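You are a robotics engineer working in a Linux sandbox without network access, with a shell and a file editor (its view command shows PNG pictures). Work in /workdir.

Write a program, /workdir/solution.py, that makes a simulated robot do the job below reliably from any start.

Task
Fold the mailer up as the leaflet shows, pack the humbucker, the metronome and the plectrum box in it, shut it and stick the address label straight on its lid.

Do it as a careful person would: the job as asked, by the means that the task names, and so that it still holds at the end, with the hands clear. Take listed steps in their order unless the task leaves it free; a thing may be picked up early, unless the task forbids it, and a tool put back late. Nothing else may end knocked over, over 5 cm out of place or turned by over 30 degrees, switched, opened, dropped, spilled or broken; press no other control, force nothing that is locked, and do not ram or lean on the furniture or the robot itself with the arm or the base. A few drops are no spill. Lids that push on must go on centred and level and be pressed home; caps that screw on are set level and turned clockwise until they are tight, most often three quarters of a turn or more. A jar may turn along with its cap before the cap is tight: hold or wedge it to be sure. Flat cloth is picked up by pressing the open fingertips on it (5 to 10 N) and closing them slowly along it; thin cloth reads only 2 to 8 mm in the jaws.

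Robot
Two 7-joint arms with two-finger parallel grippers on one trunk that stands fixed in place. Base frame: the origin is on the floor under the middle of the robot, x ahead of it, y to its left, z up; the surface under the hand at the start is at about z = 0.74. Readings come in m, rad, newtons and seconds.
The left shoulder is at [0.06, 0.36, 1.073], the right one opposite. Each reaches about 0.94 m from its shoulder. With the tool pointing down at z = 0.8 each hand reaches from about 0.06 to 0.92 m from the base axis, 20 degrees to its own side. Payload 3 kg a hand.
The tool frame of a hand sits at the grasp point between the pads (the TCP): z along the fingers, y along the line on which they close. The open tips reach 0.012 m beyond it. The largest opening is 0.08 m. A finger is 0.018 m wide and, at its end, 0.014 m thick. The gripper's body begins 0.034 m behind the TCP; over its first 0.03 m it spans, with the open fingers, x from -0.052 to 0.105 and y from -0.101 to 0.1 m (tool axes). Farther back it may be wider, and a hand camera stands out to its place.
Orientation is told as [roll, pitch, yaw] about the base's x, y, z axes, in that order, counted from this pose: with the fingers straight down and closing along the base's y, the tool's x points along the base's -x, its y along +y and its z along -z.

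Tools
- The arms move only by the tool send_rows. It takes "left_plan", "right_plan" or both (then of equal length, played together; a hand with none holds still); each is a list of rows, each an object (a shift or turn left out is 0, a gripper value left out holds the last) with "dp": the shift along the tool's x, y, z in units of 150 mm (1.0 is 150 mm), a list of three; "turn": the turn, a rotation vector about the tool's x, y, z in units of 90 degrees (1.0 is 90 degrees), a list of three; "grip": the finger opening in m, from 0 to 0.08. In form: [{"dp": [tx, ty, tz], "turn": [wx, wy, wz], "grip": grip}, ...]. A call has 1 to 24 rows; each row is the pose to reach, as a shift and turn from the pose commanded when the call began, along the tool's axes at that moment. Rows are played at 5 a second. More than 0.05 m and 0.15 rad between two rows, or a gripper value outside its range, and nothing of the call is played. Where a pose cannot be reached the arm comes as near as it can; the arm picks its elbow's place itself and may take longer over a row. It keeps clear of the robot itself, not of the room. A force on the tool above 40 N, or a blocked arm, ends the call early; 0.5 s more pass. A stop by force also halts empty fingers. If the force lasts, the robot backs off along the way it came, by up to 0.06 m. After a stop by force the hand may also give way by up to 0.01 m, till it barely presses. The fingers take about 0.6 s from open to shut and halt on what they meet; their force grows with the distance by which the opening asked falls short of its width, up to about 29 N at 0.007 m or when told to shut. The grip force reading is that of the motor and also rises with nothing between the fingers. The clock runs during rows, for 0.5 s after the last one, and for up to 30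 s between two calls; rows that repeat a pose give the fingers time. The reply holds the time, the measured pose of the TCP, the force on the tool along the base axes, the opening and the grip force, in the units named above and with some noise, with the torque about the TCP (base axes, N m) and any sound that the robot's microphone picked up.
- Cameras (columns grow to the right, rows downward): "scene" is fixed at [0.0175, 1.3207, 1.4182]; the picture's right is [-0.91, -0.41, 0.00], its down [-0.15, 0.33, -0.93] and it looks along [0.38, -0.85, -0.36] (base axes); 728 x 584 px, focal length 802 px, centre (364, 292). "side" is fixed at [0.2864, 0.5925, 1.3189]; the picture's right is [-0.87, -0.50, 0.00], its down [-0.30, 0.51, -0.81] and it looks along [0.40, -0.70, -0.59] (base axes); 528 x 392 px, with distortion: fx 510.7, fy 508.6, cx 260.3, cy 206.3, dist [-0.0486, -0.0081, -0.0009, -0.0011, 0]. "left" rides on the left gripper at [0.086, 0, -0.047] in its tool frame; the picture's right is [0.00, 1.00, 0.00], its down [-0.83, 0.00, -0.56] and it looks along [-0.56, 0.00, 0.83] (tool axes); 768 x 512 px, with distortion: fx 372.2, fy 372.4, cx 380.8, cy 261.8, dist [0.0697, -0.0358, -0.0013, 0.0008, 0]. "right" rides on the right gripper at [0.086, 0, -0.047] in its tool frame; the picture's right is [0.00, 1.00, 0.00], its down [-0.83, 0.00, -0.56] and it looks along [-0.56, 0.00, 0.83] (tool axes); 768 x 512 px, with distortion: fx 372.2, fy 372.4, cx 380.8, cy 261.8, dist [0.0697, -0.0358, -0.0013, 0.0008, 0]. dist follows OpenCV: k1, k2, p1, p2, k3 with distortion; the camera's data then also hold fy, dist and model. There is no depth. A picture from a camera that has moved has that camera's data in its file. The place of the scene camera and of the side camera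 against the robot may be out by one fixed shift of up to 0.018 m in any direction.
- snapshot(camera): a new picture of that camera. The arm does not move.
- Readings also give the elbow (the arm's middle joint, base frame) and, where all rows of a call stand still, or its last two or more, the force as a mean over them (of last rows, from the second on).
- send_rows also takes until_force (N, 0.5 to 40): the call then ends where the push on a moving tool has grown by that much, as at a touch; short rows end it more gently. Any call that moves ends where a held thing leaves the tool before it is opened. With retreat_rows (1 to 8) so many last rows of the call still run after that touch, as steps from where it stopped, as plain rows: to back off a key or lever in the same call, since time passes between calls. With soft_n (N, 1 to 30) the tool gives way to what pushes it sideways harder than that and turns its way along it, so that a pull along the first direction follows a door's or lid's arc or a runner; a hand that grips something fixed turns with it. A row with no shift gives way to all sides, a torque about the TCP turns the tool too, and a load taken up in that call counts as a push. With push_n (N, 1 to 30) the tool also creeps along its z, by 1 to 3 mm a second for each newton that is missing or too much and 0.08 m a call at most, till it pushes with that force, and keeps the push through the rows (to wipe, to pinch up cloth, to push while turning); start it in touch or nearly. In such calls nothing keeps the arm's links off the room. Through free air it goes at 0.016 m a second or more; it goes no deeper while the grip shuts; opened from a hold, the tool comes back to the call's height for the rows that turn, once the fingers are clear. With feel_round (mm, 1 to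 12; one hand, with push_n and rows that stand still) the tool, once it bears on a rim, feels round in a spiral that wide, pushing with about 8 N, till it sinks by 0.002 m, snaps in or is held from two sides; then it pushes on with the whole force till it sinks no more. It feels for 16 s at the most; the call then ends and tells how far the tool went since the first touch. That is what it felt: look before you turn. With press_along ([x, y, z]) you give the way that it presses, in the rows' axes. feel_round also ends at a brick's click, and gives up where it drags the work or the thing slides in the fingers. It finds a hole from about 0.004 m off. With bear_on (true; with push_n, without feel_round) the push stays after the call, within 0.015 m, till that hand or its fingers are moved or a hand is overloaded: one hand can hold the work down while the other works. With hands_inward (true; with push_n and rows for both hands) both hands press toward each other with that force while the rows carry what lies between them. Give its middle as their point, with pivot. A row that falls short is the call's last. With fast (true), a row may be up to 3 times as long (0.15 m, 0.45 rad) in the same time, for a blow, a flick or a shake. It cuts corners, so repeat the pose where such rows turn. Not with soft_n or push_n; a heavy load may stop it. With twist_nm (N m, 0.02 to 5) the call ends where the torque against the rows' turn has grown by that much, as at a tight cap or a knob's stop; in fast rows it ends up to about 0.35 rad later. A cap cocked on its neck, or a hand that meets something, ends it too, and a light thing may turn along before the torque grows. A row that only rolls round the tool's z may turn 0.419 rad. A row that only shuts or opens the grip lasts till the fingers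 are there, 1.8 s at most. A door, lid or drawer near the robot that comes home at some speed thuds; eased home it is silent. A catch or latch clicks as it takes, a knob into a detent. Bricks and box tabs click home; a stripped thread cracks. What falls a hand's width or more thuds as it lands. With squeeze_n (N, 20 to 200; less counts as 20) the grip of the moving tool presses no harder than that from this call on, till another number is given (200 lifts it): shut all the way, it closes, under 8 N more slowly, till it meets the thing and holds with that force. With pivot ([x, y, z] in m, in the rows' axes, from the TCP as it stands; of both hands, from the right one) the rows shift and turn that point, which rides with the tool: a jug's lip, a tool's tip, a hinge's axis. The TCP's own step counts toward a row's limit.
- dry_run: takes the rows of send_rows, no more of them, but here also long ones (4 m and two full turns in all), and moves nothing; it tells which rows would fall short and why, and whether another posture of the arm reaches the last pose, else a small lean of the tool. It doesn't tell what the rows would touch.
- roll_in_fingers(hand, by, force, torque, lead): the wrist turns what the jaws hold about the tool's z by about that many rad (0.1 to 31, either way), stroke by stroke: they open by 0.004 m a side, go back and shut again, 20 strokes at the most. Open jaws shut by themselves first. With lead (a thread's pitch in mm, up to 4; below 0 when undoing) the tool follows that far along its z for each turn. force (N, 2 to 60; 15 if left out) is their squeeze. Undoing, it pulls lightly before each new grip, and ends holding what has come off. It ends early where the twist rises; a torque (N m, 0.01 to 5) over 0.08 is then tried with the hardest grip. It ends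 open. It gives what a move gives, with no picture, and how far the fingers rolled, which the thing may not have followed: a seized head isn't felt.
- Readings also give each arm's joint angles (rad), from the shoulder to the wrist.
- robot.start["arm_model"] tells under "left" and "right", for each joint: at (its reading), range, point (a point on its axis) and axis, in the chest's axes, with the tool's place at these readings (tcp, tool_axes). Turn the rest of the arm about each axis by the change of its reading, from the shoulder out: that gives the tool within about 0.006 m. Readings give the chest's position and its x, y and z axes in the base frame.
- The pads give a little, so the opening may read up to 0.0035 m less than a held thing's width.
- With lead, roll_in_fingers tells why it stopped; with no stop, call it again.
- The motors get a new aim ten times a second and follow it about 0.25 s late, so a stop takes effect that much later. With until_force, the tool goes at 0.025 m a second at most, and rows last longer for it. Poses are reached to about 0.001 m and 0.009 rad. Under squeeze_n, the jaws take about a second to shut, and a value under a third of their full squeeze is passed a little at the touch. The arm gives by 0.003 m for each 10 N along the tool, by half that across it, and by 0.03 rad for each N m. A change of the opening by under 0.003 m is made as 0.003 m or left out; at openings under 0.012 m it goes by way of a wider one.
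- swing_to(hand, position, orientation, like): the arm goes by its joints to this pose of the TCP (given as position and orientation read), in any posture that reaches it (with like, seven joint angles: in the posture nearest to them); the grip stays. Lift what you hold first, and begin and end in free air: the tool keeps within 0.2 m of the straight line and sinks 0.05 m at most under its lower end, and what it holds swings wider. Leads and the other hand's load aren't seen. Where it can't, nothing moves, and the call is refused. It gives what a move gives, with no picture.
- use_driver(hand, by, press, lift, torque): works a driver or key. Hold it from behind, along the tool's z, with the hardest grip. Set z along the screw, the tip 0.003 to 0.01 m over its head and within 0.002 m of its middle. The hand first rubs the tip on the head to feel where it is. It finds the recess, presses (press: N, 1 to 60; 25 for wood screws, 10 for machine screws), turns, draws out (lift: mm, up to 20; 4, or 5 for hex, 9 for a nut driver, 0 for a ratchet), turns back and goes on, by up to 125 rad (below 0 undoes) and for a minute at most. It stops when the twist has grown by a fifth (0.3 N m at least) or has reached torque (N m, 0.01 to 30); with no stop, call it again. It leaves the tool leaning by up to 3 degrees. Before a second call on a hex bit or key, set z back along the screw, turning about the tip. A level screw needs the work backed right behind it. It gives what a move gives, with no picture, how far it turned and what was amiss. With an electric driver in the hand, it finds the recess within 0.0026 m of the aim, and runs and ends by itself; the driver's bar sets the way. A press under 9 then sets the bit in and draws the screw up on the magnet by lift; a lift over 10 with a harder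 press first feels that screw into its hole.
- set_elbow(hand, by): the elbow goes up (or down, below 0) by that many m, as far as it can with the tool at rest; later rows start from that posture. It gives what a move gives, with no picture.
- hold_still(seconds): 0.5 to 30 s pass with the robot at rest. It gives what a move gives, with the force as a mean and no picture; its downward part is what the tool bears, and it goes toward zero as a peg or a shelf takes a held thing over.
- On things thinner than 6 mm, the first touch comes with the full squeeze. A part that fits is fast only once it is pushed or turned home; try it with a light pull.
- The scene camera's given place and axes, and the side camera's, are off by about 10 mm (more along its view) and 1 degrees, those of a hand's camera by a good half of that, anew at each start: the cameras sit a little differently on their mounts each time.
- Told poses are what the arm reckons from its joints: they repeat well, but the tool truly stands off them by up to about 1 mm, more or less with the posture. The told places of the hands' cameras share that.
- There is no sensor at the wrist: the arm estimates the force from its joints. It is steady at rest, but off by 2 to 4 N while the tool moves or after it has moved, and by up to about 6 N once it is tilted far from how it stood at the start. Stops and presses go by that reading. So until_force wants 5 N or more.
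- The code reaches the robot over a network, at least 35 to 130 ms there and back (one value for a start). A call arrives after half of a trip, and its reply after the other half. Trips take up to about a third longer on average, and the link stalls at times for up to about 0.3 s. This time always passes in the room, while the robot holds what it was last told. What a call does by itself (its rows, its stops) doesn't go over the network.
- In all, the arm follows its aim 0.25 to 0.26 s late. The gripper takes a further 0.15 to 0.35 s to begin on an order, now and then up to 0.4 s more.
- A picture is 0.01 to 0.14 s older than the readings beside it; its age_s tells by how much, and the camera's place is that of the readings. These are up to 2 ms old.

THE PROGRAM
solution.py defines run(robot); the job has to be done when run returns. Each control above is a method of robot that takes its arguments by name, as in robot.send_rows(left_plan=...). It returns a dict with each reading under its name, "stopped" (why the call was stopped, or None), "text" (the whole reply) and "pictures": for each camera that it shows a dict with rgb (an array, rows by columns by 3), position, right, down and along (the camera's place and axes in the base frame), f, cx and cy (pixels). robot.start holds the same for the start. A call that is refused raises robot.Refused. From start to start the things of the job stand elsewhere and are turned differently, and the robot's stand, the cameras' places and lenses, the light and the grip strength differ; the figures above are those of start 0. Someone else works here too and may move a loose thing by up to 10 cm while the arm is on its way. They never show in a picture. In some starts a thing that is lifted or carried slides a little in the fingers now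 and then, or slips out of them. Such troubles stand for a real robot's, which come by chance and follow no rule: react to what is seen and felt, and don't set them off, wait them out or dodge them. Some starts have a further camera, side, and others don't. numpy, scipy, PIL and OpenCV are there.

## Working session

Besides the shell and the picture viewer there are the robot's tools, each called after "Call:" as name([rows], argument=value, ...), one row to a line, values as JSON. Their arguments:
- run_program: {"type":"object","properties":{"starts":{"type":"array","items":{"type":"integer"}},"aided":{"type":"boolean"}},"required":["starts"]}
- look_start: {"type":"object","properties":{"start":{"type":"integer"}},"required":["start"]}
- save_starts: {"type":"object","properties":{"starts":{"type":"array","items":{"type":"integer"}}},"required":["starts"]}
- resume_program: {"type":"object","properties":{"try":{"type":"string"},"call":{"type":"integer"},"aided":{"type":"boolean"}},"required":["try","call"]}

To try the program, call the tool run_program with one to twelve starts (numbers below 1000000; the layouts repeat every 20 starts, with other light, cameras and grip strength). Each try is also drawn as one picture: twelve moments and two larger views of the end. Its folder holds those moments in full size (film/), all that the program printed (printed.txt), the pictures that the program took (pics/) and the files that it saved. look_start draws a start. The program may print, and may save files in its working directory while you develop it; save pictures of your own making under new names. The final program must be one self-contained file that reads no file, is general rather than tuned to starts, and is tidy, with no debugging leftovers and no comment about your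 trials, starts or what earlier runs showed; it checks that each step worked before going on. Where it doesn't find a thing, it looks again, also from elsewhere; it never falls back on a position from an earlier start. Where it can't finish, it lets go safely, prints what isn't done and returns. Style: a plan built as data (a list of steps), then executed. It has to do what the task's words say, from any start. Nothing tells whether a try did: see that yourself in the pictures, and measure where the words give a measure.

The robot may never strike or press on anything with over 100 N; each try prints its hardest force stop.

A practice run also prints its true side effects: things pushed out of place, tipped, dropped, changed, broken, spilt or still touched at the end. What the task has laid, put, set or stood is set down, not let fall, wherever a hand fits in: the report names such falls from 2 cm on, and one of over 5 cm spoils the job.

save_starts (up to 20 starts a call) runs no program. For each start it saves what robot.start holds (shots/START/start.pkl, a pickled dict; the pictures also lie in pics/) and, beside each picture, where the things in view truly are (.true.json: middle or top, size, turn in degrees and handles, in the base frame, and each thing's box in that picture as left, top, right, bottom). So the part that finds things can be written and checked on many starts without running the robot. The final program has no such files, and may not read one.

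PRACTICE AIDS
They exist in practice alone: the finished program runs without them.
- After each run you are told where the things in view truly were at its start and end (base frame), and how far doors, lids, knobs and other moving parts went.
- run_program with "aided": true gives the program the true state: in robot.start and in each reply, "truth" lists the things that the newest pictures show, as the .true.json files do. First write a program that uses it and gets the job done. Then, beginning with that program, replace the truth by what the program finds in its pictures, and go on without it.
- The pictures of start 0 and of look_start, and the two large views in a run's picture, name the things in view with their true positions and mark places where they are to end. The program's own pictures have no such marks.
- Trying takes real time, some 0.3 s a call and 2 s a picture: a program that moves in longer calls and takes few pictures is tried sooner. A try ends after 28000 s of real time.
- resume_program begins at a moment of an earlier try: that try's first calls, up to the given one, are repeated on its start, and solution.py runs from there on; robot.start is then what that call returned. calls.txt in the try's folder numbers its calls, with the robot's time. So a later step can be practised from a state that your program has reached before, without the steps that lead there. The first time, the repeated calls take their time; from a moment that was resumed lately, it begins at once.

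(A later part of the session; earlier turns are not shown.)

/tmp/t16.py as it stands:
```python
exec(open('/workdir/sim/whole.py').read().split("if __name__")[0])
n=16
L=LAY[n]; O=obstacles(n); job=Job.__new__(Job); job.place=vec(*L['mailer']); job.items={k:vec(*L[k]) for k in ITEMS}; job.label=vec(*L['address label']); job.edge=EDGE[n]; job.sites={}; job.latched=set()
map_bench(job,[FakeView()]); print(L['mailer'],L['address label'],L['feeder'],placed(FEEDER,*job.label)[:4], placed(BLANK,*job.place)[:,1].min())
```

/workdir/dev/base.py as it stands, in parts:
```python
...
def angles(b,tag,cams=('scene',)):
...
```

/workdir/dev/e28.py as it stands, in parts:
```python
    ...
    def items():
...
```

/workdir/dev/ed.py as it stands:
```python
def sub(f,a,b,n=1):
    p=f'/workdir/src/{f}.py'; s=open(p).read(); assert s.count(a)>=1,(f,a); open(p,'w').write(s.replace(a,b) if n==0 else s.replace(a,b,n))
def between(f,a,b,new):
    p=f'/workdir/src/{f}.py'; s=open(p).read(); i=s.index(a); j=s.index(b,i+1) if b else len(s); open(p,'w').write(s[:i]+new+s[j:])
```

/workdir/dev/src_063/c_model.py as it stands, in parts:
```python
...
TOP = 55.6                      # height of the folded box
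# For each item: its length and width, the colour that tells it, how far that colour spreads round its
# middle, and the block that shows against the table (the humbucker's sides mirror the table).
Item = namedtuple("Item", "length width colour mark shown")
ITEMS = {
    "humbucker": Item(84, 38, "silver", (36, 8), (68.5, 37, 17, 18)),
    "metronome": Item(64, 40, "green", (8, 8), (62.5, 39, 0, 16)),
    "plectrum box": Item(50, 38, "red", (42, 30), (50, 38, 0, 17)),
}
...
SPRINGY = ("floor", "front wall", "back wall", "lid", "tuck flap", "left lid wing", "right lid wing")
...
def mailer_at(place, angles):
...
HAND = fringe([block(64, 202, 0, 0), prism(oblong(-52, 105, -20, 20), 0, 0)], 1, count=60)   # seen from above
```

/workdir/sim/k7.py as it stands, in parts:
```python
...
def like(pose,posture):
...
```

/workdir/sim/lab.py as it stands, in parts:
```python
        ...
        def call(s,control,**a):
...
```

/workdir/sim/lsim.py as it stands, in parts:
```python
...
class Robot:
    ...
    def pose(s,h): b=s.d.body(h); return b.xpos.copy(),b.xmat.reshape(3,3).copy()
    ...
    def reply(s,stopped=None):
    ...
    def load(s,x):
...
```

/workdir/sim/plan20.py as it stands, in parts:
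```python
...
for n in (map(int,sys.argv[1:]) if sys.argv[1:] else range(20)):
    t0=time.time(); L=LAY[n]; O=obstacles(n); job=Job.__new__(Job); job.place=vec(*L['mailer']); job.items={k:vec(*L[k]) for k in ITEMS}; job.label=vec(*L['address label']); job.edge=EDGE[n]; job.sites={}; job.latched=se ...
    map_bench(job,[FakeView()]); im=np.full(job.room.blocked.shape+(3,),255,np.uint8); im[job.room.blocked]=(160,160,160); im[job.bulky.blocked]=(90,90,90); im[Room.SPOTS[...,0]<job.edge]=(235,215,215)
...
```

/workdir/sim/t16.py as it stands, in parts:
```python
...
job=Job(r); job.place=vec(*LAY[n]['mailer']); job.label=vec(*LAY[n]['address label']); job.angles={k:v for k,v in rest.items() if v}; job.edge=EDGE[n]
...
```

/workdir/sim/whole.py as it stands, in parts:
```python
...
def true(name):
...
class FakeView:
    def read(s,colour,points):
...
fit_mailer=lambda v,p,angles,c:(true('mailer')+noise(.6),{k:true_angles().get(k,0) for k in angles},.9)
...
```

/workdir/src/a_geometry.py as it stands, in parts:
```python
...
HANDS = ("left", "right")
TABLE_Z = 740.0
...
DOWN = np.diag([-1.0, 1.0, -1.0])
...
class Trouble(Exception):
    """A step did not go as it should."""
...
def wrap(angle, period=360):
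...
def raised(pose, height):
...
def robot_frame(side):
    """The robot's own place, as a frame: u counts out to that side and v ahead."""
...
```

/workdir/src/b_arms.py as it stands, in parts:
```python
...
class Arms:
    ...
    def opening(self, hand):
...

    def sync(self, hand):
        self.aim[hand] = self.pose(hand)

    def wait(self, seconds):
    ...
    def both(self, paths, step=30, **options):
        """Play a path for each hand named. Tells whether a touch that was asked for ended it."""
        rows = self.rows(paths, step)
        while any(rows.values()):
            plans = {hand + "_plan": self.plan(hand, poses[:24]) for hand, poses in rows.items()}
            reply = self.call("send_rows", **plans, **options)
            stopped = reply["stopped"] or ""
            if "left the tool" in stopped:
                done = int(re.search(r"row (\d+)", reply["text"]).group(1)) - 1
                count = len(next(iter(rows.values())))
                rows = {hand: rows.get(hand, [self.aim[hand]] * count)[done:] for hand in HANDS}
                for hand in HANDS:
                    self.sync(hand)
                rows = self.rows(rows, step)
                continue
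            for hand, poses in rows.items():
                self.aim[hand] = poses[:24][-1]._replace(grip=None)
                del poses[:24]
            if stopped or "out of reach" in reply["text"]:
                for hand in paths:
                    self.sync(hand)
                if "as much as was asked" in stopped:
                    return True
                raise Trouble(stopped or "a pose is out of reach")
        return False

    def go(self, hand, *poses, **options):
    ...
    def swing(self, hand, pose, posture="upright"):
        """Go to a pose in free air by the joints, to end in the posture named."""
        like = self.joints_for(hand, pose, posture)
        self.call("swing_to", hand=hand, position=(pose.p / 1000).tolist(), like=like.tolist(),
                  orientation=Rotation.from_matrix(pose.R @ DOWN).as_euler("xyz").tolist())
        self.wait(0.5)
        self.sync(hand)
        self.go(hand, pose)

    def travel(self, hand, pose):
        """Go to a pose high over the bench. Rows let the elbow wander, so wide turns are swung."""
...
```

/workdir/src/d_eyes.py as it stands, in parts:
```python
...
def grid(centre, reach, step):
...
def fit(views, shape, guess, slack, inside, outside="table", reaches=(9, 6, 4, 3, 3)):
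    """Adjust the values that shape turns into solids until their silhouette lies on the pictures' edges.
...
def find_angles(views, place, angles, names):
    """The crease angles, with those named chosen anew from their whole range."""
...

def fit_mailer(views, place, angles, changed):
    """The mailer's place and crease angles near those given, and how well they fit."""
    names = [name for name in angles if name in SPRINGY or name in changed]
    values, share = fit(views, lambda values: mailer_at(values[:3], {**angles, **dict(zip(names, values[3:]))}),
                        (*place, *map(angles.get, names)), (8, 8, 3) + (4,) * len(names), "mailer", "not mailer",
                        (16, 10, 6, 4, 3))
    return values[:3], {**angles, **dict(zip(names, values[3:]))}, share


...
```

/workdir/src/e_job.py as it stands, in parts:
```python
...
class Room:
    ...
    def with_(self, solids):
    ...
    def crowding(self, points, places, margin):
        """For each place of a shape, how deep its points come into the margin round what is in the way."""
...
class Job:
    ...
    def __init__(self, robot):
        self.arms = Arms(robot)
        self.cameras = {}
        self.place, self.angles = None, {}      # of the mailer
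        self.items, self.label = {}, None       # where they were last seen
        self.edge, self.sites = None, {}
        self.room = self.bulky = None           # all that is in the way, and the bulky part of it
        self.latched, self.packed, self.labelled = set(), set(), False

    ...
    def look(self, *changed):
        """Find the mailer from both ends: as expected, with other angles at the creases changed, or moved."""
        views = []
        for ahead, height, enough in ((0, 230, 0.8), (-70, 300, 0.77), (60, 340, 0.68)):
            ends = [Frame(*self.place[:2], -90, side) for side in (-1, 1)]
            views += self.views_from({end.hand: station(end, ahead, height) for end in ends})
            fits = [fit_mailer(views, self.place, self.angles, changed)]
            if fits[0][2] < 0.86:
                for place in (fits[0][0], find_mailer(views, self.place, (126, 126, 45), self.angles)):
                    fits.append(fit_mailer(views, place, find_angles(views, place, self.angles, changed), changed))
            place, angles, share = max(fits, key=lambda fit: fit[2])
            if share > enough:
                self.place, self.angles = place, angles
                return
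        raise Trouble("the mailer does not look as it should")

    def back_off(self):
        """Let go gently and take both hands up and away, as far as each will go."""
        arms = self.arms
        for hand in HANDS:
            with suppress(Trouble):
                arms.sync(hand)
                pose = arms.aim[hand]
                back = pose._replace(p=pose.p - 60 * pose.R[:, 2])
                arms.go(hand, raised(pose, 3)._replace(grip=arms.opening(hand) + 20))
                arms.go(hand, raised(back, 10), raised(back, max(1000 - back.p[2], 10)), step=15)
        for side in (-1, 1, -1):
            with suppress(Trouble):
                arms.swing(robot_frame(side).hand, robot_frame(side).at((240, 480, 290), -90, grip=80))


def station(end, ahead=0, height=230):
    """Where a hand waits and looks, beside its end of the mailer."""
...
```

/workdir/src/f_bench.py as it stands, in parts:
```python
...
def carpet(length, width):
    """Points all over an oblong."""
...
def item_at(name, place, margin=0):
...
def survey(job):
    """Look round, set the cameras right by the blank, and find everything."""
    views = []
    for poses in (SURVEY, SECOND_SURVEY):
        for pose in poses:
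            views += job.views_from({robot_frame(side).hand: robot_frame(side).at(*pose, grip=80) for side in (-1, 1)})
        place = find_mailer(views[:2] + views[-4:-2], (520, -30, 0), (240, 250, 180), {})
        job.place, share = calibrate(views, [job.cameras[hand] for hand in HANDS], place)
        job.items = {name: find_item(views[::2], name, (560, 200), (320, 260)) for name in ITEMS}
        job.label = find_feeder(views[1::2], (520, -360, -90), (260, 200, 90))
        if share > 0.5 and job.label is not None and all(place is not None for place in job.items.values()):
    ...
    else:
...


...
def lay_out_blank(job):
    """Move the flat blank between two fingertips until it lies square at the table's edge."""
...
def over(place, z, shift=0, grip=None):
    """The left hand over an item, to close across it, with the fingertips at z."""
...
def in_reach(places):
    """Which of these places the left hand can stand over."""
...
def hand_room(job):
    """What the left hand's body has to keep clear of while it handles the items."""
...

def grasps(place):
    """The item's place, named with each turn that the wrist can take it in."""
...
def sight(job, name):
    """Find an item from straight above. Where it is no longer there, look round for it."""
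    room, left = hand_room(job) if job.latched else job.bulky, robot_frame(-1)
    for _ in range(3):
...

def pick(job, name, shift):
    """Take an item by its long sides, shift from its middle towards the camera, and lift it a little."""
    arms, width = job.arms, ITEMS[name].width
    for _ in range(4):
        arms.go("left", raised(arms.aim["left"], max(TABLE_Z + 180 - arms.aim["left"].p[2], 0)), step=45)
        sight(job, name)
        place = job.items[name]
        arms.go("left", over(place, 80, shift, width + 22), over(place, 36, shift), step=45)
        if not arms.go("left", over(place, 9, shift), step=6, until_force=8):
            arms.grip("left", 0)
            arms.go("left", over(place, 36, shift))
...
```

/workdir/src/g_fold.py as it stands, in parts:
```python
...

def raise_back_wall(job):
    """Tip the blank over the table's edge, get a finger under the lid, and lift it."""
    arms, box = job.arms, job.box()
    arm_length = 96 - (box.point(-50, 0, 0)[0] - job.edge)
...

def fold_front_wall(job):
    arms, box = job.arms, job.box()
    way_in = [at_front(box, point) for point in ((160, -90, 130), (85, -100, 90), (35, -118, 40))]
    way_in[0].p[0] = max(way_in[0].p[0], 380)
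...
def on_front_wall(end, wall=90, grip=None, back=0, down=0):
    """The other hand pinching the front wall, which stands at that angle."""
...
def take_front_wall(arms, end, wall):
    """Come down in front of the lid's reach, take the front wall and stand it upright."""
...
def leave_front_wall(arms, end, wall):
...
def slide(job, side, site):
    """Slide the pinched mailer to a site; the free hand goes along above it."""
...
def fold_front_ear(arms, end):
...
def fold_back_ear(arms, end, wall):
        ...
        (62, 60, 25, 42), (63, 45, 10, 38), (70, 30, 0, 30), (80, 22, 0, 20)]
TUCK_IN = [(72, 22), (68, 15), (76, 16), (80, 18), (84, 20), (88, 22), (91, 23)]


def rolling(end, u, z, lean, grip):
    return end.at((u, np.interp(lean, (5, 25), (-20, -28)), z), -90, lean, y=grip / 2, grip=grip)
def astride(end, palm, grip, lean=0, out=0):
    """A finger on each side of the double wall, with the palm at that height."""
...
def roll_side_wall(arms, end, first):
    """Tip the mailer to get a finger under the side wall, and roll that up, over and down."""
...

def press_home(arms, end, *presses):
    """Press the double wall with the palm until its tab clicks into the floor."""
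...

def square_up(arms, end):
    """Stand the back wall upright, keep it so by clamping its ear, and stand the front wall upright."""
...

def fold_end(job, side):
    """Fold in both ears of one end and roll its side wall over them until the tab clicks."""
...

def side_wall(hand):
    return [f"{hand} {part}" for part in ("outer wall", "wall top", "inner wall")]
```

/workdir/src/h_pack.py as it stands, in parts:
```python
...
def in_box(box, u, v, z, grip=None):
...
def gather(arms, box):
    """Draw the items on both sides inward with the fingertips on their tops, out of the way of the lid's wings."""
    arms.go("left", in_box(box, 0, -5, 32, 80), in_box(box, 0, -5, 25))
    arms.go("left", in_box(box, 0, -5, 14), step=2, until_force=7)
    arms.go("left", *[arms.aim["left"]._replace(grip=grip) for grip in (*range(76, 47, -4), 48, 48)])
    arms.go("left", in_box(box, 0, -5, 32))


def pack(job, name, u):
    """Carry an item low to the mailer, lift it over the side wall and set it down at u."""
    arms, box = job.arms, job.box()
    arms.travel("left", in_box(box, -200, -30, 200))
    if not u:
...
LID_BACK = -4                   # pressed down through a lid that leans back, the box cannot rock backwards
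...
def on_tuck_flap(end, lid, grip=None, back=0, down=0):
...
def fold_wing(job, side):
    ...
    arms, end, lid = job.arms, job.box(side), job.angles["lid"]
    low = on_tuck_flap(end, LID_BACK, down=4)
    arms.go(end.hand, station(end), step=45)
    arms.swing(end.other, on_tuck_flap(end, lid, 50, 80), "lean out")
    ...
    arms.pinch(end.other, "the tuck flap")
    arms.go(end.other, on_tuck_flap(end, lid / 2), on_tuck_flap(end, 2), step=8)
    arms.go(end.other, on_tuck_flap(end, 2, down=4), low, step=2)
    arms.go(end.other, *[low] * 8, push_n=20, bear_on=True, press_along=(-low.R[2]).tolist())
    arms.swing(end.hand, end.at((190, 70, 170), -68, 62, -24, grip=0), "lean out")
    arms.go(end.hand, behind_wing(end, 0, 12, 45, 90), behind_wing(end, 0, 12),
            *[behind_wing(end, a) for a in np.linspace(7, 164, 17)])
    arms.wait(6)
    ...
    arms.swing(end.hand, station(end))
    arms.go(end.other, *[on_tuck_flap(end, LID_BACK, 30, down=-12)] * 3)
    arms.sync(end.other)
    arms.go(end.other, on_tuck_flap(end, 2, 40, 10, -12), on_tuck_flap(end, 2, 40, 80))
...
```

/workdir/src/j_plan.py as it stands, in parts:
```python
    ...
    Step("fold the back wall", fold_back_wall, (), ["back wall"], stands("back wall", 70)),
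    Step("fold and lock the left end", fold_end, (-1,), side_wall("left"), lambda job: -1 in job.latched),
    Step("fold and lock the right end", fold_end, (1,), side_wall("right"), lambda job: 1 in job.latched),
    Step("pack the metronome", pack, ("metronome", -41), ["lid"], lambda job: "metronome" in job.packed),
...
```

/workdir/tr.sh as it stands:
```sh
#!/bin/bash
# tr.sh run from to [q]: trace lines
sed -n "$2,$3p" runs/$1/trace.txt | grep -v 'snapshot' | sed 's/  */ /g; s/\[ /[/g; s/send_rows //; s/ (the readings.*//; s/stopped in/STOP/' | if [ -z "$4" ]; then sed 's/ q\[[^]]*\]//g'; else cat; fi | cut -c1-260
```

```bash
cd /workdir; cat sim/whole.py; cat dev/remap.py; ls runs/066_start7/pics | head -40
```

```text
"""whole job in the local replica with fake vision: whole.py layout [first step] [last step]"""
import sys,time,pickle,glob; sys.path.insert(0,'/workdir/sim'); import lsim,kin,mujoco
exec(''.join(open(f).read() for f in sorted(glob.glob('/workdir/src/[a-j]_*.py'))))
np.set_printoptions(precision=1,suppress=True,linewidth=200)
LAY=pickle.load(open('/workdir/sim/layouts.pkl','rb'))
EDGE=[450,450,350,300,400,250,350,300,400,350,350,250,350,350,450,250,300,450,250,250]
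WALL=[.535,.525,.62,.545,.58,.64,.555,.585,.585,.52,.54,.545,.58,.54,.53,.535,.585,.595,.515,.555]
LEAF=[(910,150,910,-250),(870,150,850,-250),(850,100,830,-280),(740,240,720,-190),(870,110,870,-310),(710,120,730,-310),(810,270,750,-150),(690,160,730,-260),(870,120,790,-290),(820,130,800,-290),(820,110,820,-300),(710,60,700,-330),(780,160,760,-260),(800,180,800,-230),(850,280,950,-130),(720,120,640,-310),(750,160,780,-270),(850,50,940,-350),(720,260,720,-150),(680,270,700,-150)]
LEAD={2:345,5:345,16:345,4:400,7:400,8:400,11:400,12:350}
def obstacles(n):
    e=EDGE[n]; x0,y0,x1,y1=LEAF[n]; yaw=bearing((x1-x0,y1-y0)); ly=LEAD.get(n,450)
    O={'leaflet':placed(np.array([(u,v,z) for u in(-210,210) for v,z in((0,0),(193,0),(96,265))],float),(x0+x1)/2,(y0+y1)/2,yaw),
       'leads':prism(oblong(e+40,e+260,ly,ly+12),740,752),'pedboard':prism(oblong(e+320,e+500,ly-15,ly+250),740,750),'pedals':prism(oblong(e+340,e+480,ly+5,ly+250),740,802),'wall':prism(oblong(0,1100,-WALL[n]*1000-50,-WALL[n]*1000),740,1600)}
    return O
import traceback
ODD={}
def watch(odd,arm):
    who=[f.name for f in traceback.extract_stack() if f.filename=='<string>' and f.name not in('both','go','call','grip','wait','carry_out','views_from')]; who=who[-1] if who[-1:]!=['swing'] and who else '/'.join(who[-2:])
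    for k,v in odd.items(): k=who+' '+'+'.join(k); ODD[k]=max(ODD.get(k,0),float(v))
    for k,v in arm.items():
        if k!='apart' or v<.185: ODD[who+' '+k]=min(ODD.get(who+' '+k,9),v)
def world(n):
    global r,L,N,O
    N=n; L=LAY[n]; O=obstacles(n); lsim.EXTRA=''; A=''
    m=lambda k:(L[k][0]/1000,L[k][1]/1000,L[k][2])
    build0=getattr(lsim,'build0',lsim.build); lsim.build0=build0
    def build(*a):
        x=build0(*a)
        return x.replace('</asset>',''.join(lsim.mesh(k,v) for k,v in O.items())+'</asset>').replace('</worldbody>',''.join(f'<geom name="{k}" type="mesh" mesh="{k}"/>' for k in O)+'</worldbody>')
    lsim.build=build
    r=lsim.Robot(m('mailer'),EDGE[n]/1000,{k:m(k) for k in ITEMS},m('feeder'),watch=watch); return r
rng=np.random.default_rng(0)
def true(name):
    t=next(t for t in r.truth() if t['name']==name); return vec(t['centre'][0]*1000,t['centre'][1]*1000,t['yaw'])
def true_angles(): return {t['name'][7:]:t['now'] for t in r.truth() if 'now' in t}
class FakeView:
    def read(s,colour,points):
        return np.ones(points.shape[:2]) if colour=='seen' else 1.0-Room.under(list(O.values()))
def fake_view(job,hand): job.cameras[hand]=None; return FakeView()
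Job.view=fake_view
noise=lambda s:rng.normal(0,1,3)*(s,s,s/3)
find_mailer=lambda *a:true('mailer')
calibrate=lambda *a:(true('mailer')+noise(.6),.9)
fit_mailer=lambda v,p,angles,c:(true('mailer')+noise(.6),{k:true_angles().get(k,0) for k in angles},.9)
def find_item(v,name,centre,reach):
    p=true(name)+noise(1); return p if (np.abs(p[:2]-centre)<=vec(*reach)+8).all() else None
lies_at=lambda *a:True
find_feeder=lambda *a:vec(*L['address label'])
find_label=lambda v,centre,*a:vec(*centre)
label_in_hand=lambda job,spot:vec(spot.x,spot.y,spot.yaw)
find_edge=lambda v:EDGE[N]
def state():
    a=true_angles(); return f"t={r.d.time:.0f} {true('mailer')} "+' '.join(f"{''.join(w[0] for w in k.split())}{v:.0f}" for k,v in a.items() if v>3)+' | '+' '.join(str(true(k)) for k in ITEMS)
SWEPT={}; NOW=[None]
def record():
    glide=lsim.Robot.glide
    def g(s,*a,**k):
        out=glide(s,*a,**k); p=true('mailer'); F=Frame(*p[:2],-90)
        for i,n in enumerate(s.gn):
            if ':' in n:
                v=s.hull(i)[0]*1000
                if v[:,2].min()<830: 
                    w=np.vstack([v]+[v*t+np.roll(v,k,0)*(1-t) for k in(1,2,4) for t in(.25,.5,.75)]); SWEPT.setdefault(NOW[0],[]).append(F.local(w[w[:,2]<830]))
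        return out
    lsim.Robot.glide=g
def play(job,first,last):
    for i,step in list(enumerate(PLAN))[first:last+1]:
        NOW[0]=step.aim; print('==',i,step.aim,flush=True); ok=carry_out(job,step); print('   ',ok,state(),flush=True); odd=[f'{k} {v}' for k,v in ODD.items() if not(0<v<1 and '+' in k) and 'wall top+' not in k]; odd and print('    !!','; '.join(odd)); ODD.clear()
        if not ok: return False
    return True
if __name__=='__main__':
    world(int(sys.argv[1])); job=Job(r); record(); play(job,0,int(sys.argv[2]) if len(sys.argv)>2 else 99); print(job.sites); pickle.dump({k:np.vstack(v) for k,v in SWEPT.items()},open(f'/tmp/swept{N}.pkl','wb'))
"""remap.py run... : redo the map and parking from the survey pictures of runs"""
exec(open('/workdir/dev/pv.py').read()); exec(''.join(open(f'/workdir/src/{n}.py').read() for n in('e_job','f_bench')))
ims=[]
for d in sorted(sum((glob.glob(f'/workdir/runs/{a}*') for a in sys.argv[1:]),[])):
    names=[os.path.basename(f)[:-4] for f in sorted(glob.glob(d+'/pics/*.png')) if '000_' not in f][:8]
    s1,V=state_views(os.path.basename(d),1,names); job=Job.__new__(Job); job.__dict__.update(s1); job.sites={}; map_bench(job,V)
    im=np.full(s1['room'].shape+(3,),255,np.uint8); im[job.room.blocked]=160; im[job.bulky.blocked]=90; im=cv2.resize(im,None,fx=2,fy=2,interpolation=0)
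    def draw(s,c): cv2.polylines(im,[cv2.convexHull(np.int32(Room.cells(s)*2+1))],True,c,1)
    for s in SITES:
        for p in patches(SITES[s].low): draw(placed(p,*job.sites[s]),(170,220,170))
    msg=''
    for name in sorted(ITEMS,key=lambda k:-job.items[k][0]):
        draw(item_at(name,job.items[name]),(200,0,200))
        if in_the_way(job,name)>6: job.items[name]=parking(job,name); draw(item_at(name,job.items[name]),(0,0,255)); msg+=f' {name[:3]} {in_the_way(job,name):.0f} {job.room.crowding(carpet(ITEMS[name].length,40),[job.items[name]],10)[0]:.0f}'
    print(d[-8:],' '.join(f'{k[0]}{v[0]:.0f},{v[1]:.0f}' for k,v in job.sites.items()),msg)
    cv2.polylines(im,[np.int32(Room.cells(placed(BLANK,*s1['place']))*2+1)],True,(0,110,200),1)
    im=im[40:430,30:670][::-1,::-1].copy(); cv2.putText(im,d[-8:],(5,25),0,.9,(0,0,255),2); ims.append(im)
sheet(ims,2 if len(ims)<5 else 4,.7 if len(ims)<5 else .55)
000_left.json
000_left.png
000_right.json
000_right.png
000_scene.json
000_scene.png
000_side.json
000_side.png
004_left.json
004_left.png
005_right.json
005_right.png
015_left.json
015_left.png
016_right.json
016_right.png
026_left.json
026_left.png
027_right.json
027_right.png
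037_left.json
037_left.png
038_right.json
038_right.png
047_left.json
047_left.png
048_right.json
048_right.png
056_left.json
056_left.png
064_left.json
064_left.png
088_left.json
088_left.png
111_left.json
111_left.png
120_left.json
120_left.png
128_left.json
128_left.png
```

```bash
cd /workdir; python3 dev/remap.py 066; python3 dev/mont.py v/b.png 2 1 runs/066_start7/pics/056_left.png runs/066_start7/pics/015_left.png
```

```text
_start16 f374,40 l510,15 r510,170 p510,60  ple 0 0 met 0 0 hum 0 0
6_start5 f326,40 l495,0 r470,120 p510,60  met 0 0 ple 0 0 hum 4 0
6_start7 f375,40 l460,10 r480,120 p510,60  ple 0 0 hum 0 0 met 0 0
6_start9 f426,40 l510,10 r510,120 p510,60  hum 0 0 met 0 0
```

View /workdir/v/a.png

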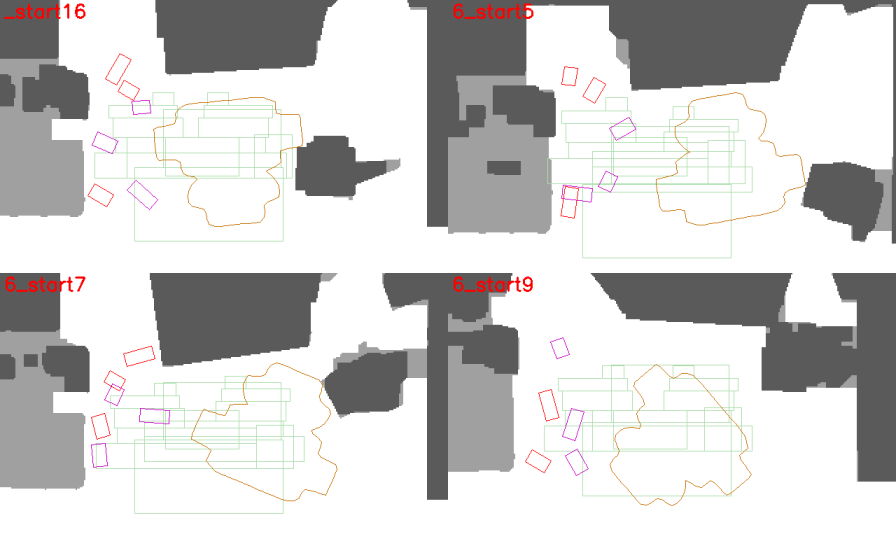

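View /workdir/v/b.png

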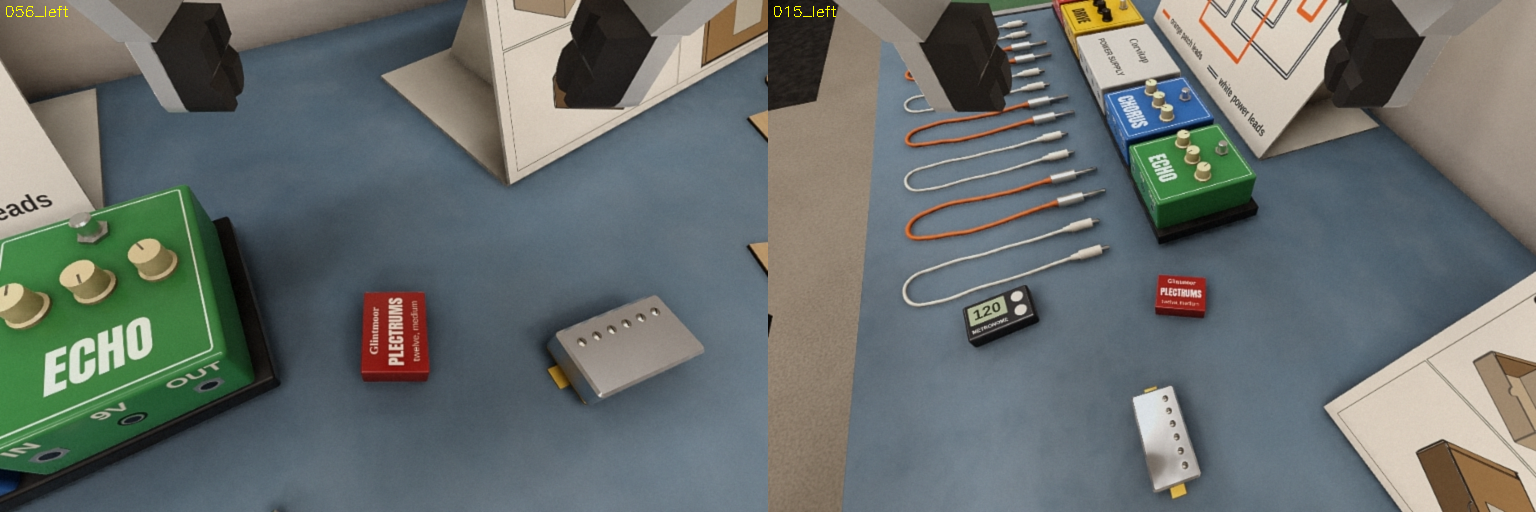

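```bash
cd /workdir; cp -r src dev/src_066; cat > /tmp/e1.py <<'EOF'
exec(open('dev/ed.py').read())
# ---- arms
sub('b_arms','''            if stopped or "out of reach" in reply["text"]:
                for hand in paths:
                    self.sync(hand)
                if "as much as was asked" in stopped:
                    return True
''','''            if stopped or "out of reach" in reply["text"]:
                self.sync(*paths)
                if "as much as was asked" in stopped:
                    return True
''')
sub('b_arms','''                for hand in HANDS:
                    self.sync(hand)
                rows = self.rows(rows, step)
''','''                self.sync(*HANDS)
                rows = self.rows(rows, step)
''')
sub('b_arms','''    def sync(self, hand):
        self.aim[hand] = self.pose(hand)
''','''    def sync(self, *hands):
        self.aim.update({hand: self.pose(hand) for hand in hands})
''')
between('b_arms','        self.call("swing_to"','        self.wait(0.5)\n        self.sync(hand)','''        other = HANDS[hand == "left"]
        for _ in range(3):
            stopped = self.call("swing_to", hand=hand, position=(pose.p / 1000).tolist(), like=like.tolist(),
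                                orientation=Rotation.from_matrix(pose.R @ DOWN).as_euler("xyz").tolist())["stopped"]
            if not stopped:
                break
            aim = self.aim[other]
            self.sync(*HANDS)
            if "left the tool" not in stopped:
                raise Trouble(stopped)
            self.go(other, aim)
''')
# ---- locked creases
sub('d_eyes','''def fit_mailer(views, place, angles, changed):
    """The mailer's place and crease angles near those given, and how well they fit."""
    names = [name for name in angles if name in SPRINGY or name in changed]
''','''def fit_mailer(views, place, angles, names):
    """The mailer's place and the named crease angles near those given, and how well they fit."""
''')
sub('e_job','''        views = []
        for ahead''','''        views, changed = [], [name for name in changed if name not in self.locked]
        loose = [name for name in dict.fromkeys([*self.angles, *changed])
                 if name in changed or name in SPRINGY and name not in self.locked]
        self.angles = {**dict.fromkeys(changed, 0), **self.angles}
        for ahead''')
sub('e_job','fits = [fit_mailer(views, self.place, self.angles, changed)]','fits = [fit_mailer(views, self.place, self.angles, loose)]')
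sub('e_job','find_angles(views, place, self.angles, changed), changed))','find_angles(views, place, self.angles, changed), loose))')
sub('e_job','self.latched, self.packed, self.labelled = set(), set(), False','self.locked, self.packed, self.labelled = set(), set(), False      # creases that tabs hold; items in the box')
sub('e_job','grip=arms.opening(hand) + 20))','grip=arms.opening(hand) + 45))')
sub('f_bench','hand_room(job) if job.latched else job.bulky','hand_room(job) if job.locked else job.bulky')
between('g_fold','def fold_end(job, side):','def side_wall(hand):','''def lock_end(job, end):
    """Roll the side wall over the ears and press it down until its tab clicks."""
    arms, first, clicks = job.arms, not job.locked, job.arms.clicks
    try:
        roll_side_wall(arms, end, first)
        if first and arms.clicks == clicks:
            square_up(arms, end)
        elif arms.clicks == clicks:
            arms.go(end.hand, *[rolling(end, u, z, 0, 105 - u) for u, z in TUCK_IN], step=3)
            arms.go(end.hand, astride(end, 69, 11), astride(end, 55, 11), step=3)
        for press in PRESSES:
            if arms.clicks == clicks:
                arms.go(end.hand, *[astride(end, *press)] * 3, step=3)
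    finally:
        if arms.clicks > clicks:
            held = {"front wall": 90, "back wall": 89, **dict.fromkeys(side_wall(end.hand), 90)}
            job.angles.update(held)
            job.locked.update(held)
    arms.go(end.hand, astride(end, 60, 12), astride(end, 60, 30, out=8), astride(end, 115, 30, out=8),
            astride(end, 160, 30, out=60))
    arms.swing(end.hand, station(end))


def fold_end(job, side):
    """Fold in both ears of one end and lock its side wall over them."""
    arms = job.arms
    take_front_wall(arms, job.box(side), job.angles["front wall"])
    end = slide(job, side, job.box(side).hand)
    arms.go(end.other, on_front_wall(end, down=5))
    if end.hand + " back ear" not in job.angles:
        fold_front_ear(arms, end)
        fold_back_ear(arms, end, min(job.angles["back wall"], 87))
        job.angles.update({end.hand + " front ear": 90, end.hand + " back ear": 90})
    lock_end(job, end)
    if all(hand + " inner wall" in job.locked for hand in HANDS):
        end = slide(job, side, "packing")
    leave_front_wall(arms, end, 87)


def keep_in_place(job):
    """Slide the open box back to where it is packed, if it has strayed."""
    x, y, yaw = job.place - job.sites["packing"]
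    if math.hypot(x, y) > 30 or abs(wrap(yaw)) > 8:
        take_front_wall(job.arms, job.box(), 88)
        leave_front_wall(job.arms, slide(job, 1, "packing"), 87)
        job.look()


''')
between('g_fold','def press_home(','def square_up(','')
sub('g_fold','''(88, 22), (91, 23)]
''','''(88, 22), (91, 23)]
# Presses of the palm on the double wall: the palm's height, the opening and the lean.
PRESSES = [(51, 12), (51, 0), (50, 12), (50, 0, 3), (49, 13), (49, 0, -2), (48, 12)]
''')
sub('j_plan','lambda job: -1 in job.latched','lambda job: "left inner wall" in job.locked')
sub('j_plan','lambda job: 1 in job.latched','lambda job: "right inner wall" in job.locked')
sub('g_fold','''def raise_back_wall(job):
    """Tip the blank over the table's edge, get a finger under the lid, and lift it."""
''','''def keep_at_edge(job):
    """Lay the blank out anew if it has strayed."""
    x, y, yaw = job.place - job.sites["front"]
    if abs(x) > 14 or abs(y) > 40 or abs(wrap(yaw)) > 8:
        lay_out_blank(job)


def raise_back_wall(job):
    """Tip the blank over the table's edge, get a finger under the lid, and lift it."""
    keep_at_edge(job)
''')
sub('g_fold','''def fold_front_wall(job):
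''','''def fold_front_wall(job):
    keep_at_edge(job)
''')
# ---- packing, wings
sub('h_pack','''    arms.go("left", in_box(box, 0, -5, 32, 80), in_box(box, 0, -5, 25))
    arms.go("left", in_box(box, 0, -5, 14), step=2, until_force=7)
    arms.go("left", *[arms.aim["left"]._replace(grip=grip) for grip in (*range(76, 47, -4), 48, 48)])
    arms.go("left", in_box(box, 0, -5, 32))
''','''    arms.go("left", in_box(box, 0, -5, 32, 80), in_box(box, 0, -5, 25))
    arms.go("left", *[in_box(box, 0, -5, 18.5)] * 3, step=2)
    arms.go("left", *[in_box(box, 0, -5, 18.5, grip) for grip in (*range(76, 47, -4), 48, 48)])
    arms.go("left", in_box(box, 0, -5, 32))
''')
sub('h_pack','''    arms, box = job.arms, job.box()
    arms.travel("left", in_box(box, -200''','''    keep_in_place(job)
    arms, box = job.arms, job.box()
    arms.travel("left", in_box(box, -200''')
sub('h_pack','''    low = on_tuck_flap(end, LID_BACK, down=4)
''','''    low = on_tuck_flap(end, LID_BACK, down=7)
''')
sub('h_pack','''    arms.go(end.other, on_tuck_flap(end, lid / 2), on_tuck_flap(end, 2), step=8)
    arms.go(end.other, on_tuck_flap(end, 2, down=4), low, step=2)
    arms.go(end.other, *[low] * 8, push_n''','''    arms.go(end.other, on_tuck_flap(end, 3, down=1), step=8)
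    arms.go(end.other, *[on_tuck_flap(end, 3, down=7)] * 2, low, step=2)
    arms.go(end.other, *[low] * 4, push_n''')
sub('h_pack','np.linspace(7, 164, 17)','np.linspace(7, 167, 17)')
sub('h_pack','''    arms.go(end.other, *[on_tuck_flap(end, LID_BACK, 30, down=-12)] * 3)
''','''    arms.go(end.other, *[on_tuck_flap(end, LID_BACK, 30, down=-9)] * 3)
''')
# ---- cramped items
sub('f_bench','''    room, left = hand_room(job) if job.locked else job.bulky, robot_frame(-1)
''','''    room, left = hand_room(job) if job.locked else job.bulky, robot_frame(-1)
''')
sub('f_bench','''def pick(job, name, shift):''','''def draw_clear(job, name, room):
    """Drag an item by its top, with the hand turned as it fits best, to where the hand fits over it."""
    arms, item, place = job.arms, ITEMS[name], job.items[name]
    stands = grid((*place[:2], -30), (0, 0, 105), (1, 1, 15))
    stand = stands[np.argmin(room.crowding(HAND, stands + (0, 0, 180), 15) + np.abs(stands[:, 2] + 30) / 50)]
    shifts = grid((0, 0, 0), (90, 90, 0), (10, 10, 1))
    others = job.room.with_([item_at(other, job.items[other]) for other in ITEMS if other != name] + mailer_at(job.place, job.angles))
    cost = room.crowding(HAND, place + shifts + (0, 0, 180), 15) + room.crowding(HAND, stand + shifts + (0, 0, 180), 8)
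    cost += others.crowding(carpet(item.length, item.width + 40), place + shifts, 4) + 50 * ~in_reach(place + shifts)
    shift = shifts[np.argmin(10 * cost + np.linalg.norm(shifts, axis=1))]
    arms.go("left", over(stand, 80, grip=0), over(stand, item.height + 8), step=45)
    arms.go("left", *[over(stand, item.height - 2)] * 2, step=2)
    arms.go("left", over(stand + shift, item.height - 2), step=8)
    arms.go("left", over(stand + shift, 80))
    job.items[name] = place + shift


def pick(job, name, shift):''')
sub('f_bench','''    arms, width = job.arms, ITEMS[name].width
    for _ in range(4):
        arms.go("left", raised(arms.aim["left"], max(TABLE_Z + 180 - arms.aim["left"].p[2], 0)), step=45)
        sight(job, name)
        place = job.items[name]
        arms.go("left", over(place, 80, shift, width + 22), over(place, 36, shift), step=45)
        if not arms.go("left", over(place, 9, shift), step=6, until_force=8):
''','''    arms, width, room = job.arms, ITEMS[name].width, hand_room(job) if job.locked else job.bulky
    for attempt in range(5):
        arms.go("left", raised(arms.aim["left"], max(TABLE_Z + 180 - arms.aim["left"].p[2], 0)), step=45)
        sight(job, name)
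        place = job.items[name]
        if attempt < 2 and job.bulky.crowding(HAND, [place + (0, 0, 180)], 3) > 0:
            draw_clear(job, name, room)
            continue
        arms.go("left", over(place, 80, shift, width + 22), over(place, 36, shift), step=45)
        if not arms.go("left", over(place, 9, shift), step=3, until_force=8):
''')
sub('c_model','''# For each item: its length and width, the colour''','''# For each item: its size, the colour''')
sub('c_model','"length width colour mark shown"','"length width height colour mark shown"')
sub('c_model','Item(84, 38, "silver"','Item(84, 38, 19, "silver"'); sub('c_model','Item(64, 40, "green"','Item(64, 40, 17, "green"'); sub('c_model','Item(50, 38, "red"','Item(50, 38, 18, "red"')
EOF
python3 /tmp/e1.py; grep -n "latched" src/*.py sim/whole.py sim/plan20.py sim/t1[67].py sim/lab.py | cut -c1-150; python3 - <<'EOF'
import json,glob
t=json.load(open(sorted(glob.glob('/workdir/shots/7/pics/*scene.true.json'))[0])) if glob.glob('/workdir/shots/7/pics/*scene.true.json') else None
t=t if isinstance(t,list) else t.get('things',t)
for x in t:
    if x['name'] in('humbucker','metronome','plectrum box'): print(x)
EOF
./tr.sh 066_start5 421 423
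```

```text
sim/plan20.py:5:    t0=time.time(); L=LAY[n]; O=obstacles(n); job=Job.__new__(Job); job.place=vec(*L['mailer']); job.items={k:vec(*L[k]) for k in ITEM
sim/plan20.py:20:    job.latched={1}; keep=job.place; job.place=job.sites['packing']; job.angles={**{k:90 for k in PANELS},'floor':0,'lid':7,'tuck fla
{'name': 'humbucker', 'centre': [0.549, 0.197, 0.75], 'size': [0.084, 0.038, 0.021], 'yaw': 87.0, 'tilt': 0, 'foot_top_z': [0.74, 0.761], 'box': [176, 359, 247, 414]}
{'name': 'metronome', 'centre': [0.435, 0.356, 0.749], 'size': [0.064, 0.04, 0.018], 'yaw': 5.0, 'tilt': 0, 'foot_top_z': [0.74, 0.758], 'box': [155, 481, 248, 545]}
{'name': 'plectrum box', 'centre': [0.611, 0.312, 0.749], 'size': [0.05, 0.038, 0.018], 'yaw': -25.0, 'tilt': 0, 'foot_top_z': [0.74, 0.758], 'box': [57, 402, 116, 454]}
421 pack/gather t=711.2 L p[512.1 60.7 777.9] F[-0.8 0.6 0.4] w79.8 R p[514. -137.2 981.8] F[0.3 -0.3 0.1] w80.0 
422 pack/gather t=713.0 L p[512.1 60.6 773.3] F[-0.9 0. 0.8] w79.8 R p[514. -137.2 981.8] F[-0.4 0.2 0.1] w80.0 STOP row 6 (left hand): the force on the tool changed by as much as was asked; the commanded pose now lies on the row's line, as far along as the to
423 pack/gather t=715.8 L p[512.1 60.7 773.4] F[-0.4 -0.2 0.4] w47.8 R p[514. -137.2 981.8] F[-0.4 0.2 0.1] w80.0 
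```

```bash
cd /workdir; python3 - <<'EOF'
exec(open('dev/ed.py').read())
sub('c_model','Item(84, 38, 19,','Item(84, 38, 20,'); sub('c_model','Item(64, 40, 17,','Item(64, 40, 18,')
sub('f_bench','''    room, left = hand_room(job) if job.locked else job.bulky, robot_frame(-1)
''','''    room, left = present_room(job), robot_frame(-1)
''')
sub('f_bench','''    arms, width, room = job.arms, ITEMS[name].width, hand_room(job) if job.locked else job.bulky
''','''    arms, width = job.arms, ITEMS[name].width
''')
sub('f_bench','draw_clear(job, name, room)\n            continue','draw_clear(job, name)\n            continue')
sub('f_bench','def draw_clear(job, name, room):','def draw_clear(job, name):')
sub('f_bench','''    arms, item, place = job.arms, ITEMS[name], job.items[name]
    stands''','''    arms, item, place, room = job.arms, ITEMS[name], job.items[name], present_room(job)
    stands''')
sub('f_bench','''def grasps(place):''','''def present_room(job):
    return hand_room(job) if job.locked else job.bulky


def grasps(place):''')
EOF
sed -i 's/job.latched=set()/job.locked=set()/; s/job.latched={1}/job.locked={1}/' sim/plan20.py
(timeout 500 python3 sim/whole.py 7 2 > /tmp/w7.txt 2>&1 &) ; timeout 500 python3 sim/t16.py 5 2>&1 | cut -c1-400; cat /tmp/w7.txt | cut -c1-400
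```

```text
== 11 fold the lid's left wing
    True t=34 [509.5  59.8 -89.8] fw90 bw91 l7 lfe90 lbe90 low90 lwt90 liw90 llw91 rfe90 rbe90 row90 rwt90 riw90 | [512.3  59.7   0.4] [511.8 117.7   0.4] [512.7   2.7   0.3]
    !! watch right:body+tuck flap 13.2
== 12 fold the lid's right wing
    True t=62 [509.1  59.8 -89.9] fw90 bw91 l7 lfe90 lbe90 low90 lwt90 liw90 llw91 rfe90 rbe90 row90 rwt90 riw90 rlw91 | [511.6  59.9   0. ] [511.6 117.9   0.1] [511.6   2.8  -0.1]
    !! watch left:body+tuck flap 13.1
== 13 crease the tuck flap
    True t=93 [509.2  59.8 -89.9] fw90 bw91 l7 tf24 lfe90 lbe90 low90 lwt90 liw90 llw91 rfe90 rbe90 row90 rwt90 riw90 rlw91 | [511.8  59.9   0. ] [511.7 117.9   0.2] [511.8   2.9  -0.1]
== 14 fold the tuck flap
    True t=121 [509.3  59.8 -89.9] fw90 bw91 l7 tf46 lfe90 lbe90 low90 lwt90 liw90 llw91 rfe90 rbe90 row90 rwt90 riw90 rlw91 | [511.8  60.    0.1] [511.8 117.9   0.2] [511.8   2.9  -0. ]
== 15 shut the lid
    True t=162 [510.5  59.8 -89.3] fw86 bw91 l89 tf89 lfe89 lbe90 low90 lwt90 liw90 llw91 rfe90 rbe90 row90 rwt90 riw90 rlw91 | [513.   60.    0.6] [512.4 117.8   0.8] [513.6   3.1   0.5]
== 0 find the things
    True t=26 [ 446. -117. -113.]  | [549. 197.  87.] [435. 356.   5.] [611. 312. -25.]
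== 1 make room
    True t=87 [ 446. -117. -113.]  | [ 539.6  350.  -165.1] [720.5 290.7  60. ] [ 649.8  269.6 -120.1]
    !! pick leads+left:tip1 23.1
== 2 lay out the blank
    True t=127 [375.6  38.5 -90. ]  | [ 539.6  350.  -165.1] [720.5 290.7  60. ] [ 649.8  269.7 -120.1]
    !! move left q4 3.02; travel/swing left q4 2.94
{'front': array([375.,  40., -90.]), 'left': array([460.,  10., -90.]), 'right': array([470., 120., -90.]), 'packing': array([510.,  60., -90.])}
```

```bash
cd /workdir; (timeout 570 python3 sim/whole.py 9 > /tmp/w9.txt 2>&1 &); cat dev/pv.py; ls runs/066_start5/pics | grep png | tr '\n' ' '; sleep 240; cut -c1-300 /tmp/w9.txt
```

```text
"""offline perception helpers"""
import sys,glob,json,time,re,os
sys.path.insert(0,'/workdir/dev')
from camutil import load
exec(''.join(open(f'/workdir/src/{n}.py').read() for n in('a_geometry','b_arms','c_model','d_eyes')))
np.set_printoptions(precision=2,suppress=True,linewidth=200)
def truth(n):
    T={}
    for f in glob.glob(f'/workdir/shots/{n%20}/pics/*.true.json'):
        d=json.load(open(f)); d=d if isinstance(d,list) else d['things']
        for t in d: T[t['name']]=t
    return {k:vec(t['centre'][0]*1000,t['centre'][1]*1000,t.get('yaw',0)) for k,t in T.items() if 'centre' in t}
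def views_of(run,opening=80):
    cams={h:Camera(load(f'{run}/pics/000_{h}.png')) for h in HANDS}
    V={os.path.basename(f)[:-4]:View(cams[h],load(f),opening) for h in HANDS for f in sorted(glob.glob(f'{run}/pics/*_{h}.png'))}
    return cams,V
def overlay(view,solids,inside=None,outside='table',im=None):
    im=view.picture['rgb'][...,::-1].copy() if im is None else im
    im[view.colours['seen']==0]//=2
    for p in view.project(along(np.vstack(solids),view.outline(solids))): cv2.circle(im,tuple(np.int32(p*16)),12,(0,255,255),-1,cv2.LINE_AA,4)
    if inside:
        for p in view.edges(solids,inside,outside,3)[1]: cv2.circle(im,tuple(np.int32(p*16)),12,(0,0,255),-1,cv2.LINE_AA,4)
    return im
def sheet(ims,cols,scale):
    ims=[cv2.resize(i,None,fx=scale,fy=scale,interpolation=cv2.INTER_AREA) for i in ims]; ims+=[ims[0]*0]*(-len(ims)%cols)
    cv2.imwrite('/workdir/v/a.png',np.vstack([np.hstack(ims[i:i+cols]) for i in range(0,len(ims),cols)]))
def card_probe(angles):
    s=folded(angles); return [("card",fringe(s,-10)),("not card",fringe(s,10))]
def calibrated(run,n):
    cams,V=views_of(run); flat=folded({})
    def shape(p):
        cams['left'].error,cams['right'].error=p[3:9],p[9:]
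        return [placed(s,*p[:3]) for s in flat]
    v,q=fit(list(V.values()),shape,np.append(truth(n)['mailer']+(3,-3,1),np.zeros(12)),(20,20,10)+MOUNT_SLACK*2,'card',reaches=(24,16,10,6,4,3))
    return cams,{k:View(w.camera,w.picture,80) for k,w in V.items()}
import pickle
def state_views(run,step,names,opening=80):
    st,_=pickle.load(open(f'/workdir/runs/{run}/state{step}.pkl','rb')); cams={}
    for h in HANDS: cams[h]=Camera.__new__(Camera); cams[h].__dict__.update(st['cameras'][h])
    return st,[View(cams[n.split('_')[1]],load(f'/workdir/runs/{run}/pics/{n}.png'),opening) for n in names]
000_left.png 000_right.png 000_scene.png 000_side.png 004_left.png 005_right.png 015_left.png 016_right.png 026_left.png 027_right.png 037_left.png 038_right.png 048_left.png 049_right.png 057_left.png 072_left.png 077_left.png 093_left.png 100_left.png 116_left.png 125_left.png 126_right.png 141_left.png 142_right.png 157_left.png 158_right.png 180_left.png 181_right.png 206_left.png 207_right.png 232_left.png 233_right.png 313_left.png 314_right.png 375_left.png 376_right.png 386_left.png 404_left.png 410_left.png 411_right.png 419_left.png 437_left.png 443_left.png 444_right.png 456_left.png 478_left.png 484_left.png 485_right.png 513_left.png 514_right.png 542_left.png 543_right.png 569_left.png 570_right.png 595_left.png 596_right.png 636_left.png 637_right.png 643_right.png 655_right.png 666_right.png 669_right.png 700_right.png == 0 find the things
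    True t=26 [509. -61.  40.]  | [526. 279. -17.] [ 417.  269. -151.] [ 742.  317. -160.]
== 1 make room
    True t=57 [509. -61.  40.]  | [581.8 350.8  15.1] [420.1 380.5  60.2] [ 742.  317. -160.]
== 2 lay out the blank
    True t=121 [427.1  39.3 -89.4]  | [581.8 350.8  15.1] [420.1 380.5  60.2] [ 742.  317. -160.]
== 3 raise the back wall
    True t=146 [425.4  39.3 -89.3] bw26 | [581.8 350.8  15.1] [420.1 380.5  60.2] [ 742.  317. -160.]
== 4 fold the front wall
    True t=172 [425.9  39.3 -89.1] fw81 bw26 | [581.8 350.8  15.1] [420.1 380.5  60.2] [ 742.  317. -160.]
    !! fold_front_wall apart 0.174
== 5 fold the back wall
    True t=197 [423.5  39.3 -89.8] fw81 bw81 l10 | [581.8 350.8  15.1] [420.1 380.5  60.2] [ 742.  317. -160.]
== 6 fold and lock the left end
    True t=274 [512.   11.  -89.7] fw85 bw85 l10 lfe89 lbe89 low90 lwt90 liw90 | [581.8 350.8  15.1] [420.1 380.5  60.2] [ 742.  317. -160.]
    !! fold_back_ear left q5 2.84; square_up left:box+lid 3.5
== 7 fold and lock the right end
    True t=332 [510.5  59.7 -90.3] fw85 bw85 l10 lfe89 lbe89 low90 lwt90 liw90 rfe89 rbe89 row90 rwt90 riw90 | [581.8 350.8  15.1] [420.1 380.5  60.2] [ 742.  317. -160.]
    !! fold_back_ear right inner wall+right:cam 11.7; fold_back_ear right q5 2.78; fold_back_ear apart 0.174
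== 8 pack the metronome
    True t=360 [510.6  60.7 -90.5] fw85 bw85 l10 lfe89 lbe89 low90 lwt90 liw90 rfe89 rbe89 row90 rwt90 riw90 | [581.8 350.8  15.1] [514.2 101.8 179.5] [ 742.  317. -160.]
== 9 pack the plectrum box
    True t=385 [510.8  60.6 -90.4] fw85 bw85 l10 lfe89 lbe89 low90 lwt90 liw90 rfe89 rbe89 row90 rwt90 riw90 | [581.8 350.8  15.1] [514.3 101.8 179.6] [513.4  19.9 179.8]
    !! carry apart 0.168; pack apart 0.169; travel apart 0.178
== 10 pack the humbucker
    True t=420 [511.4  60.3 -90.1] fw85 bw85 l10 lfe89 lbe89 low90 lwt90 liw90 rfe89 rbe89 row90 rwt90 riw90 | [514.9  60.   -0. ] [514.5 109.  178.6] [513.5  17.3 179.9]
    !! spread left:box+tuck flap 1.0; spread left:box+lid 1.0
== 11 fold the lid's left wing
    True t=448 [510.9  59.9 -89.9] fw85 bw85 l10 lfe89 lbe89 low90 lwt90 liw90 llw88 rfe89 rbe89 row90 rwt90 riw90 | [514.3  59.5   0.2] [513.6 108.5 178.8] [ 513.    16.8 -179.9]
    !! fold_wing right:body+tuck flap 12.6; pinch right:body+tuck flap 6.3; fold_wing/swing right:body+tuck flap 13.0
== 12 fold the lid's right wing
    True t=477 [509.5  61.  -90.5] fw85 bw85 l10 lfe89 lbe89 low90 lwt90 liw90 llw88 rfe89 rbe89 row90 rwt90 riw90 rlw90 | [512.6  60.6  -0.5] [512.7 109.6 178.2] [510.7  18.  179.4]
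    !! pinch left:body+tuck flap 8.8; fold_wing left:body+tuck flap 12.7; fold_wing/swing left:body+tuck flap 13.1
== 13 crease the tuck flap
    True t=508 [509.8  61.  -90.5] fw85 bw85 l10 tf24 lfe89 lbe89 low90 lwt90 liw90 llw88 rfe89 rbe89 row90 rwt90 riw90 rlw90 | [513.   60.6  -0.4] [513.  109.6 178.2] [511.1  18.  179.4]
== 14 fold the tuck flap
    False t=592 [509.9  60.9 -90.4] fw85 bw85 l10 tf24 lfe89 lbe89 low90 lwt90 liw90 llw88 rfe89 rbe89 row90 rwt90 riw90 rlw90 | [513.   60.6  -0.4] [513.  109.6 178.2] [511.1  18.2 179.4]
    !! fold_tuck_flap right:body+tuck flap 1.9
{'front': array([425.,  40., -90.]), 'left': array([510.,  10., -90.]), 'right': array([510., 120., -90.]), 'packing': array([510.,  60., -90.])}
```

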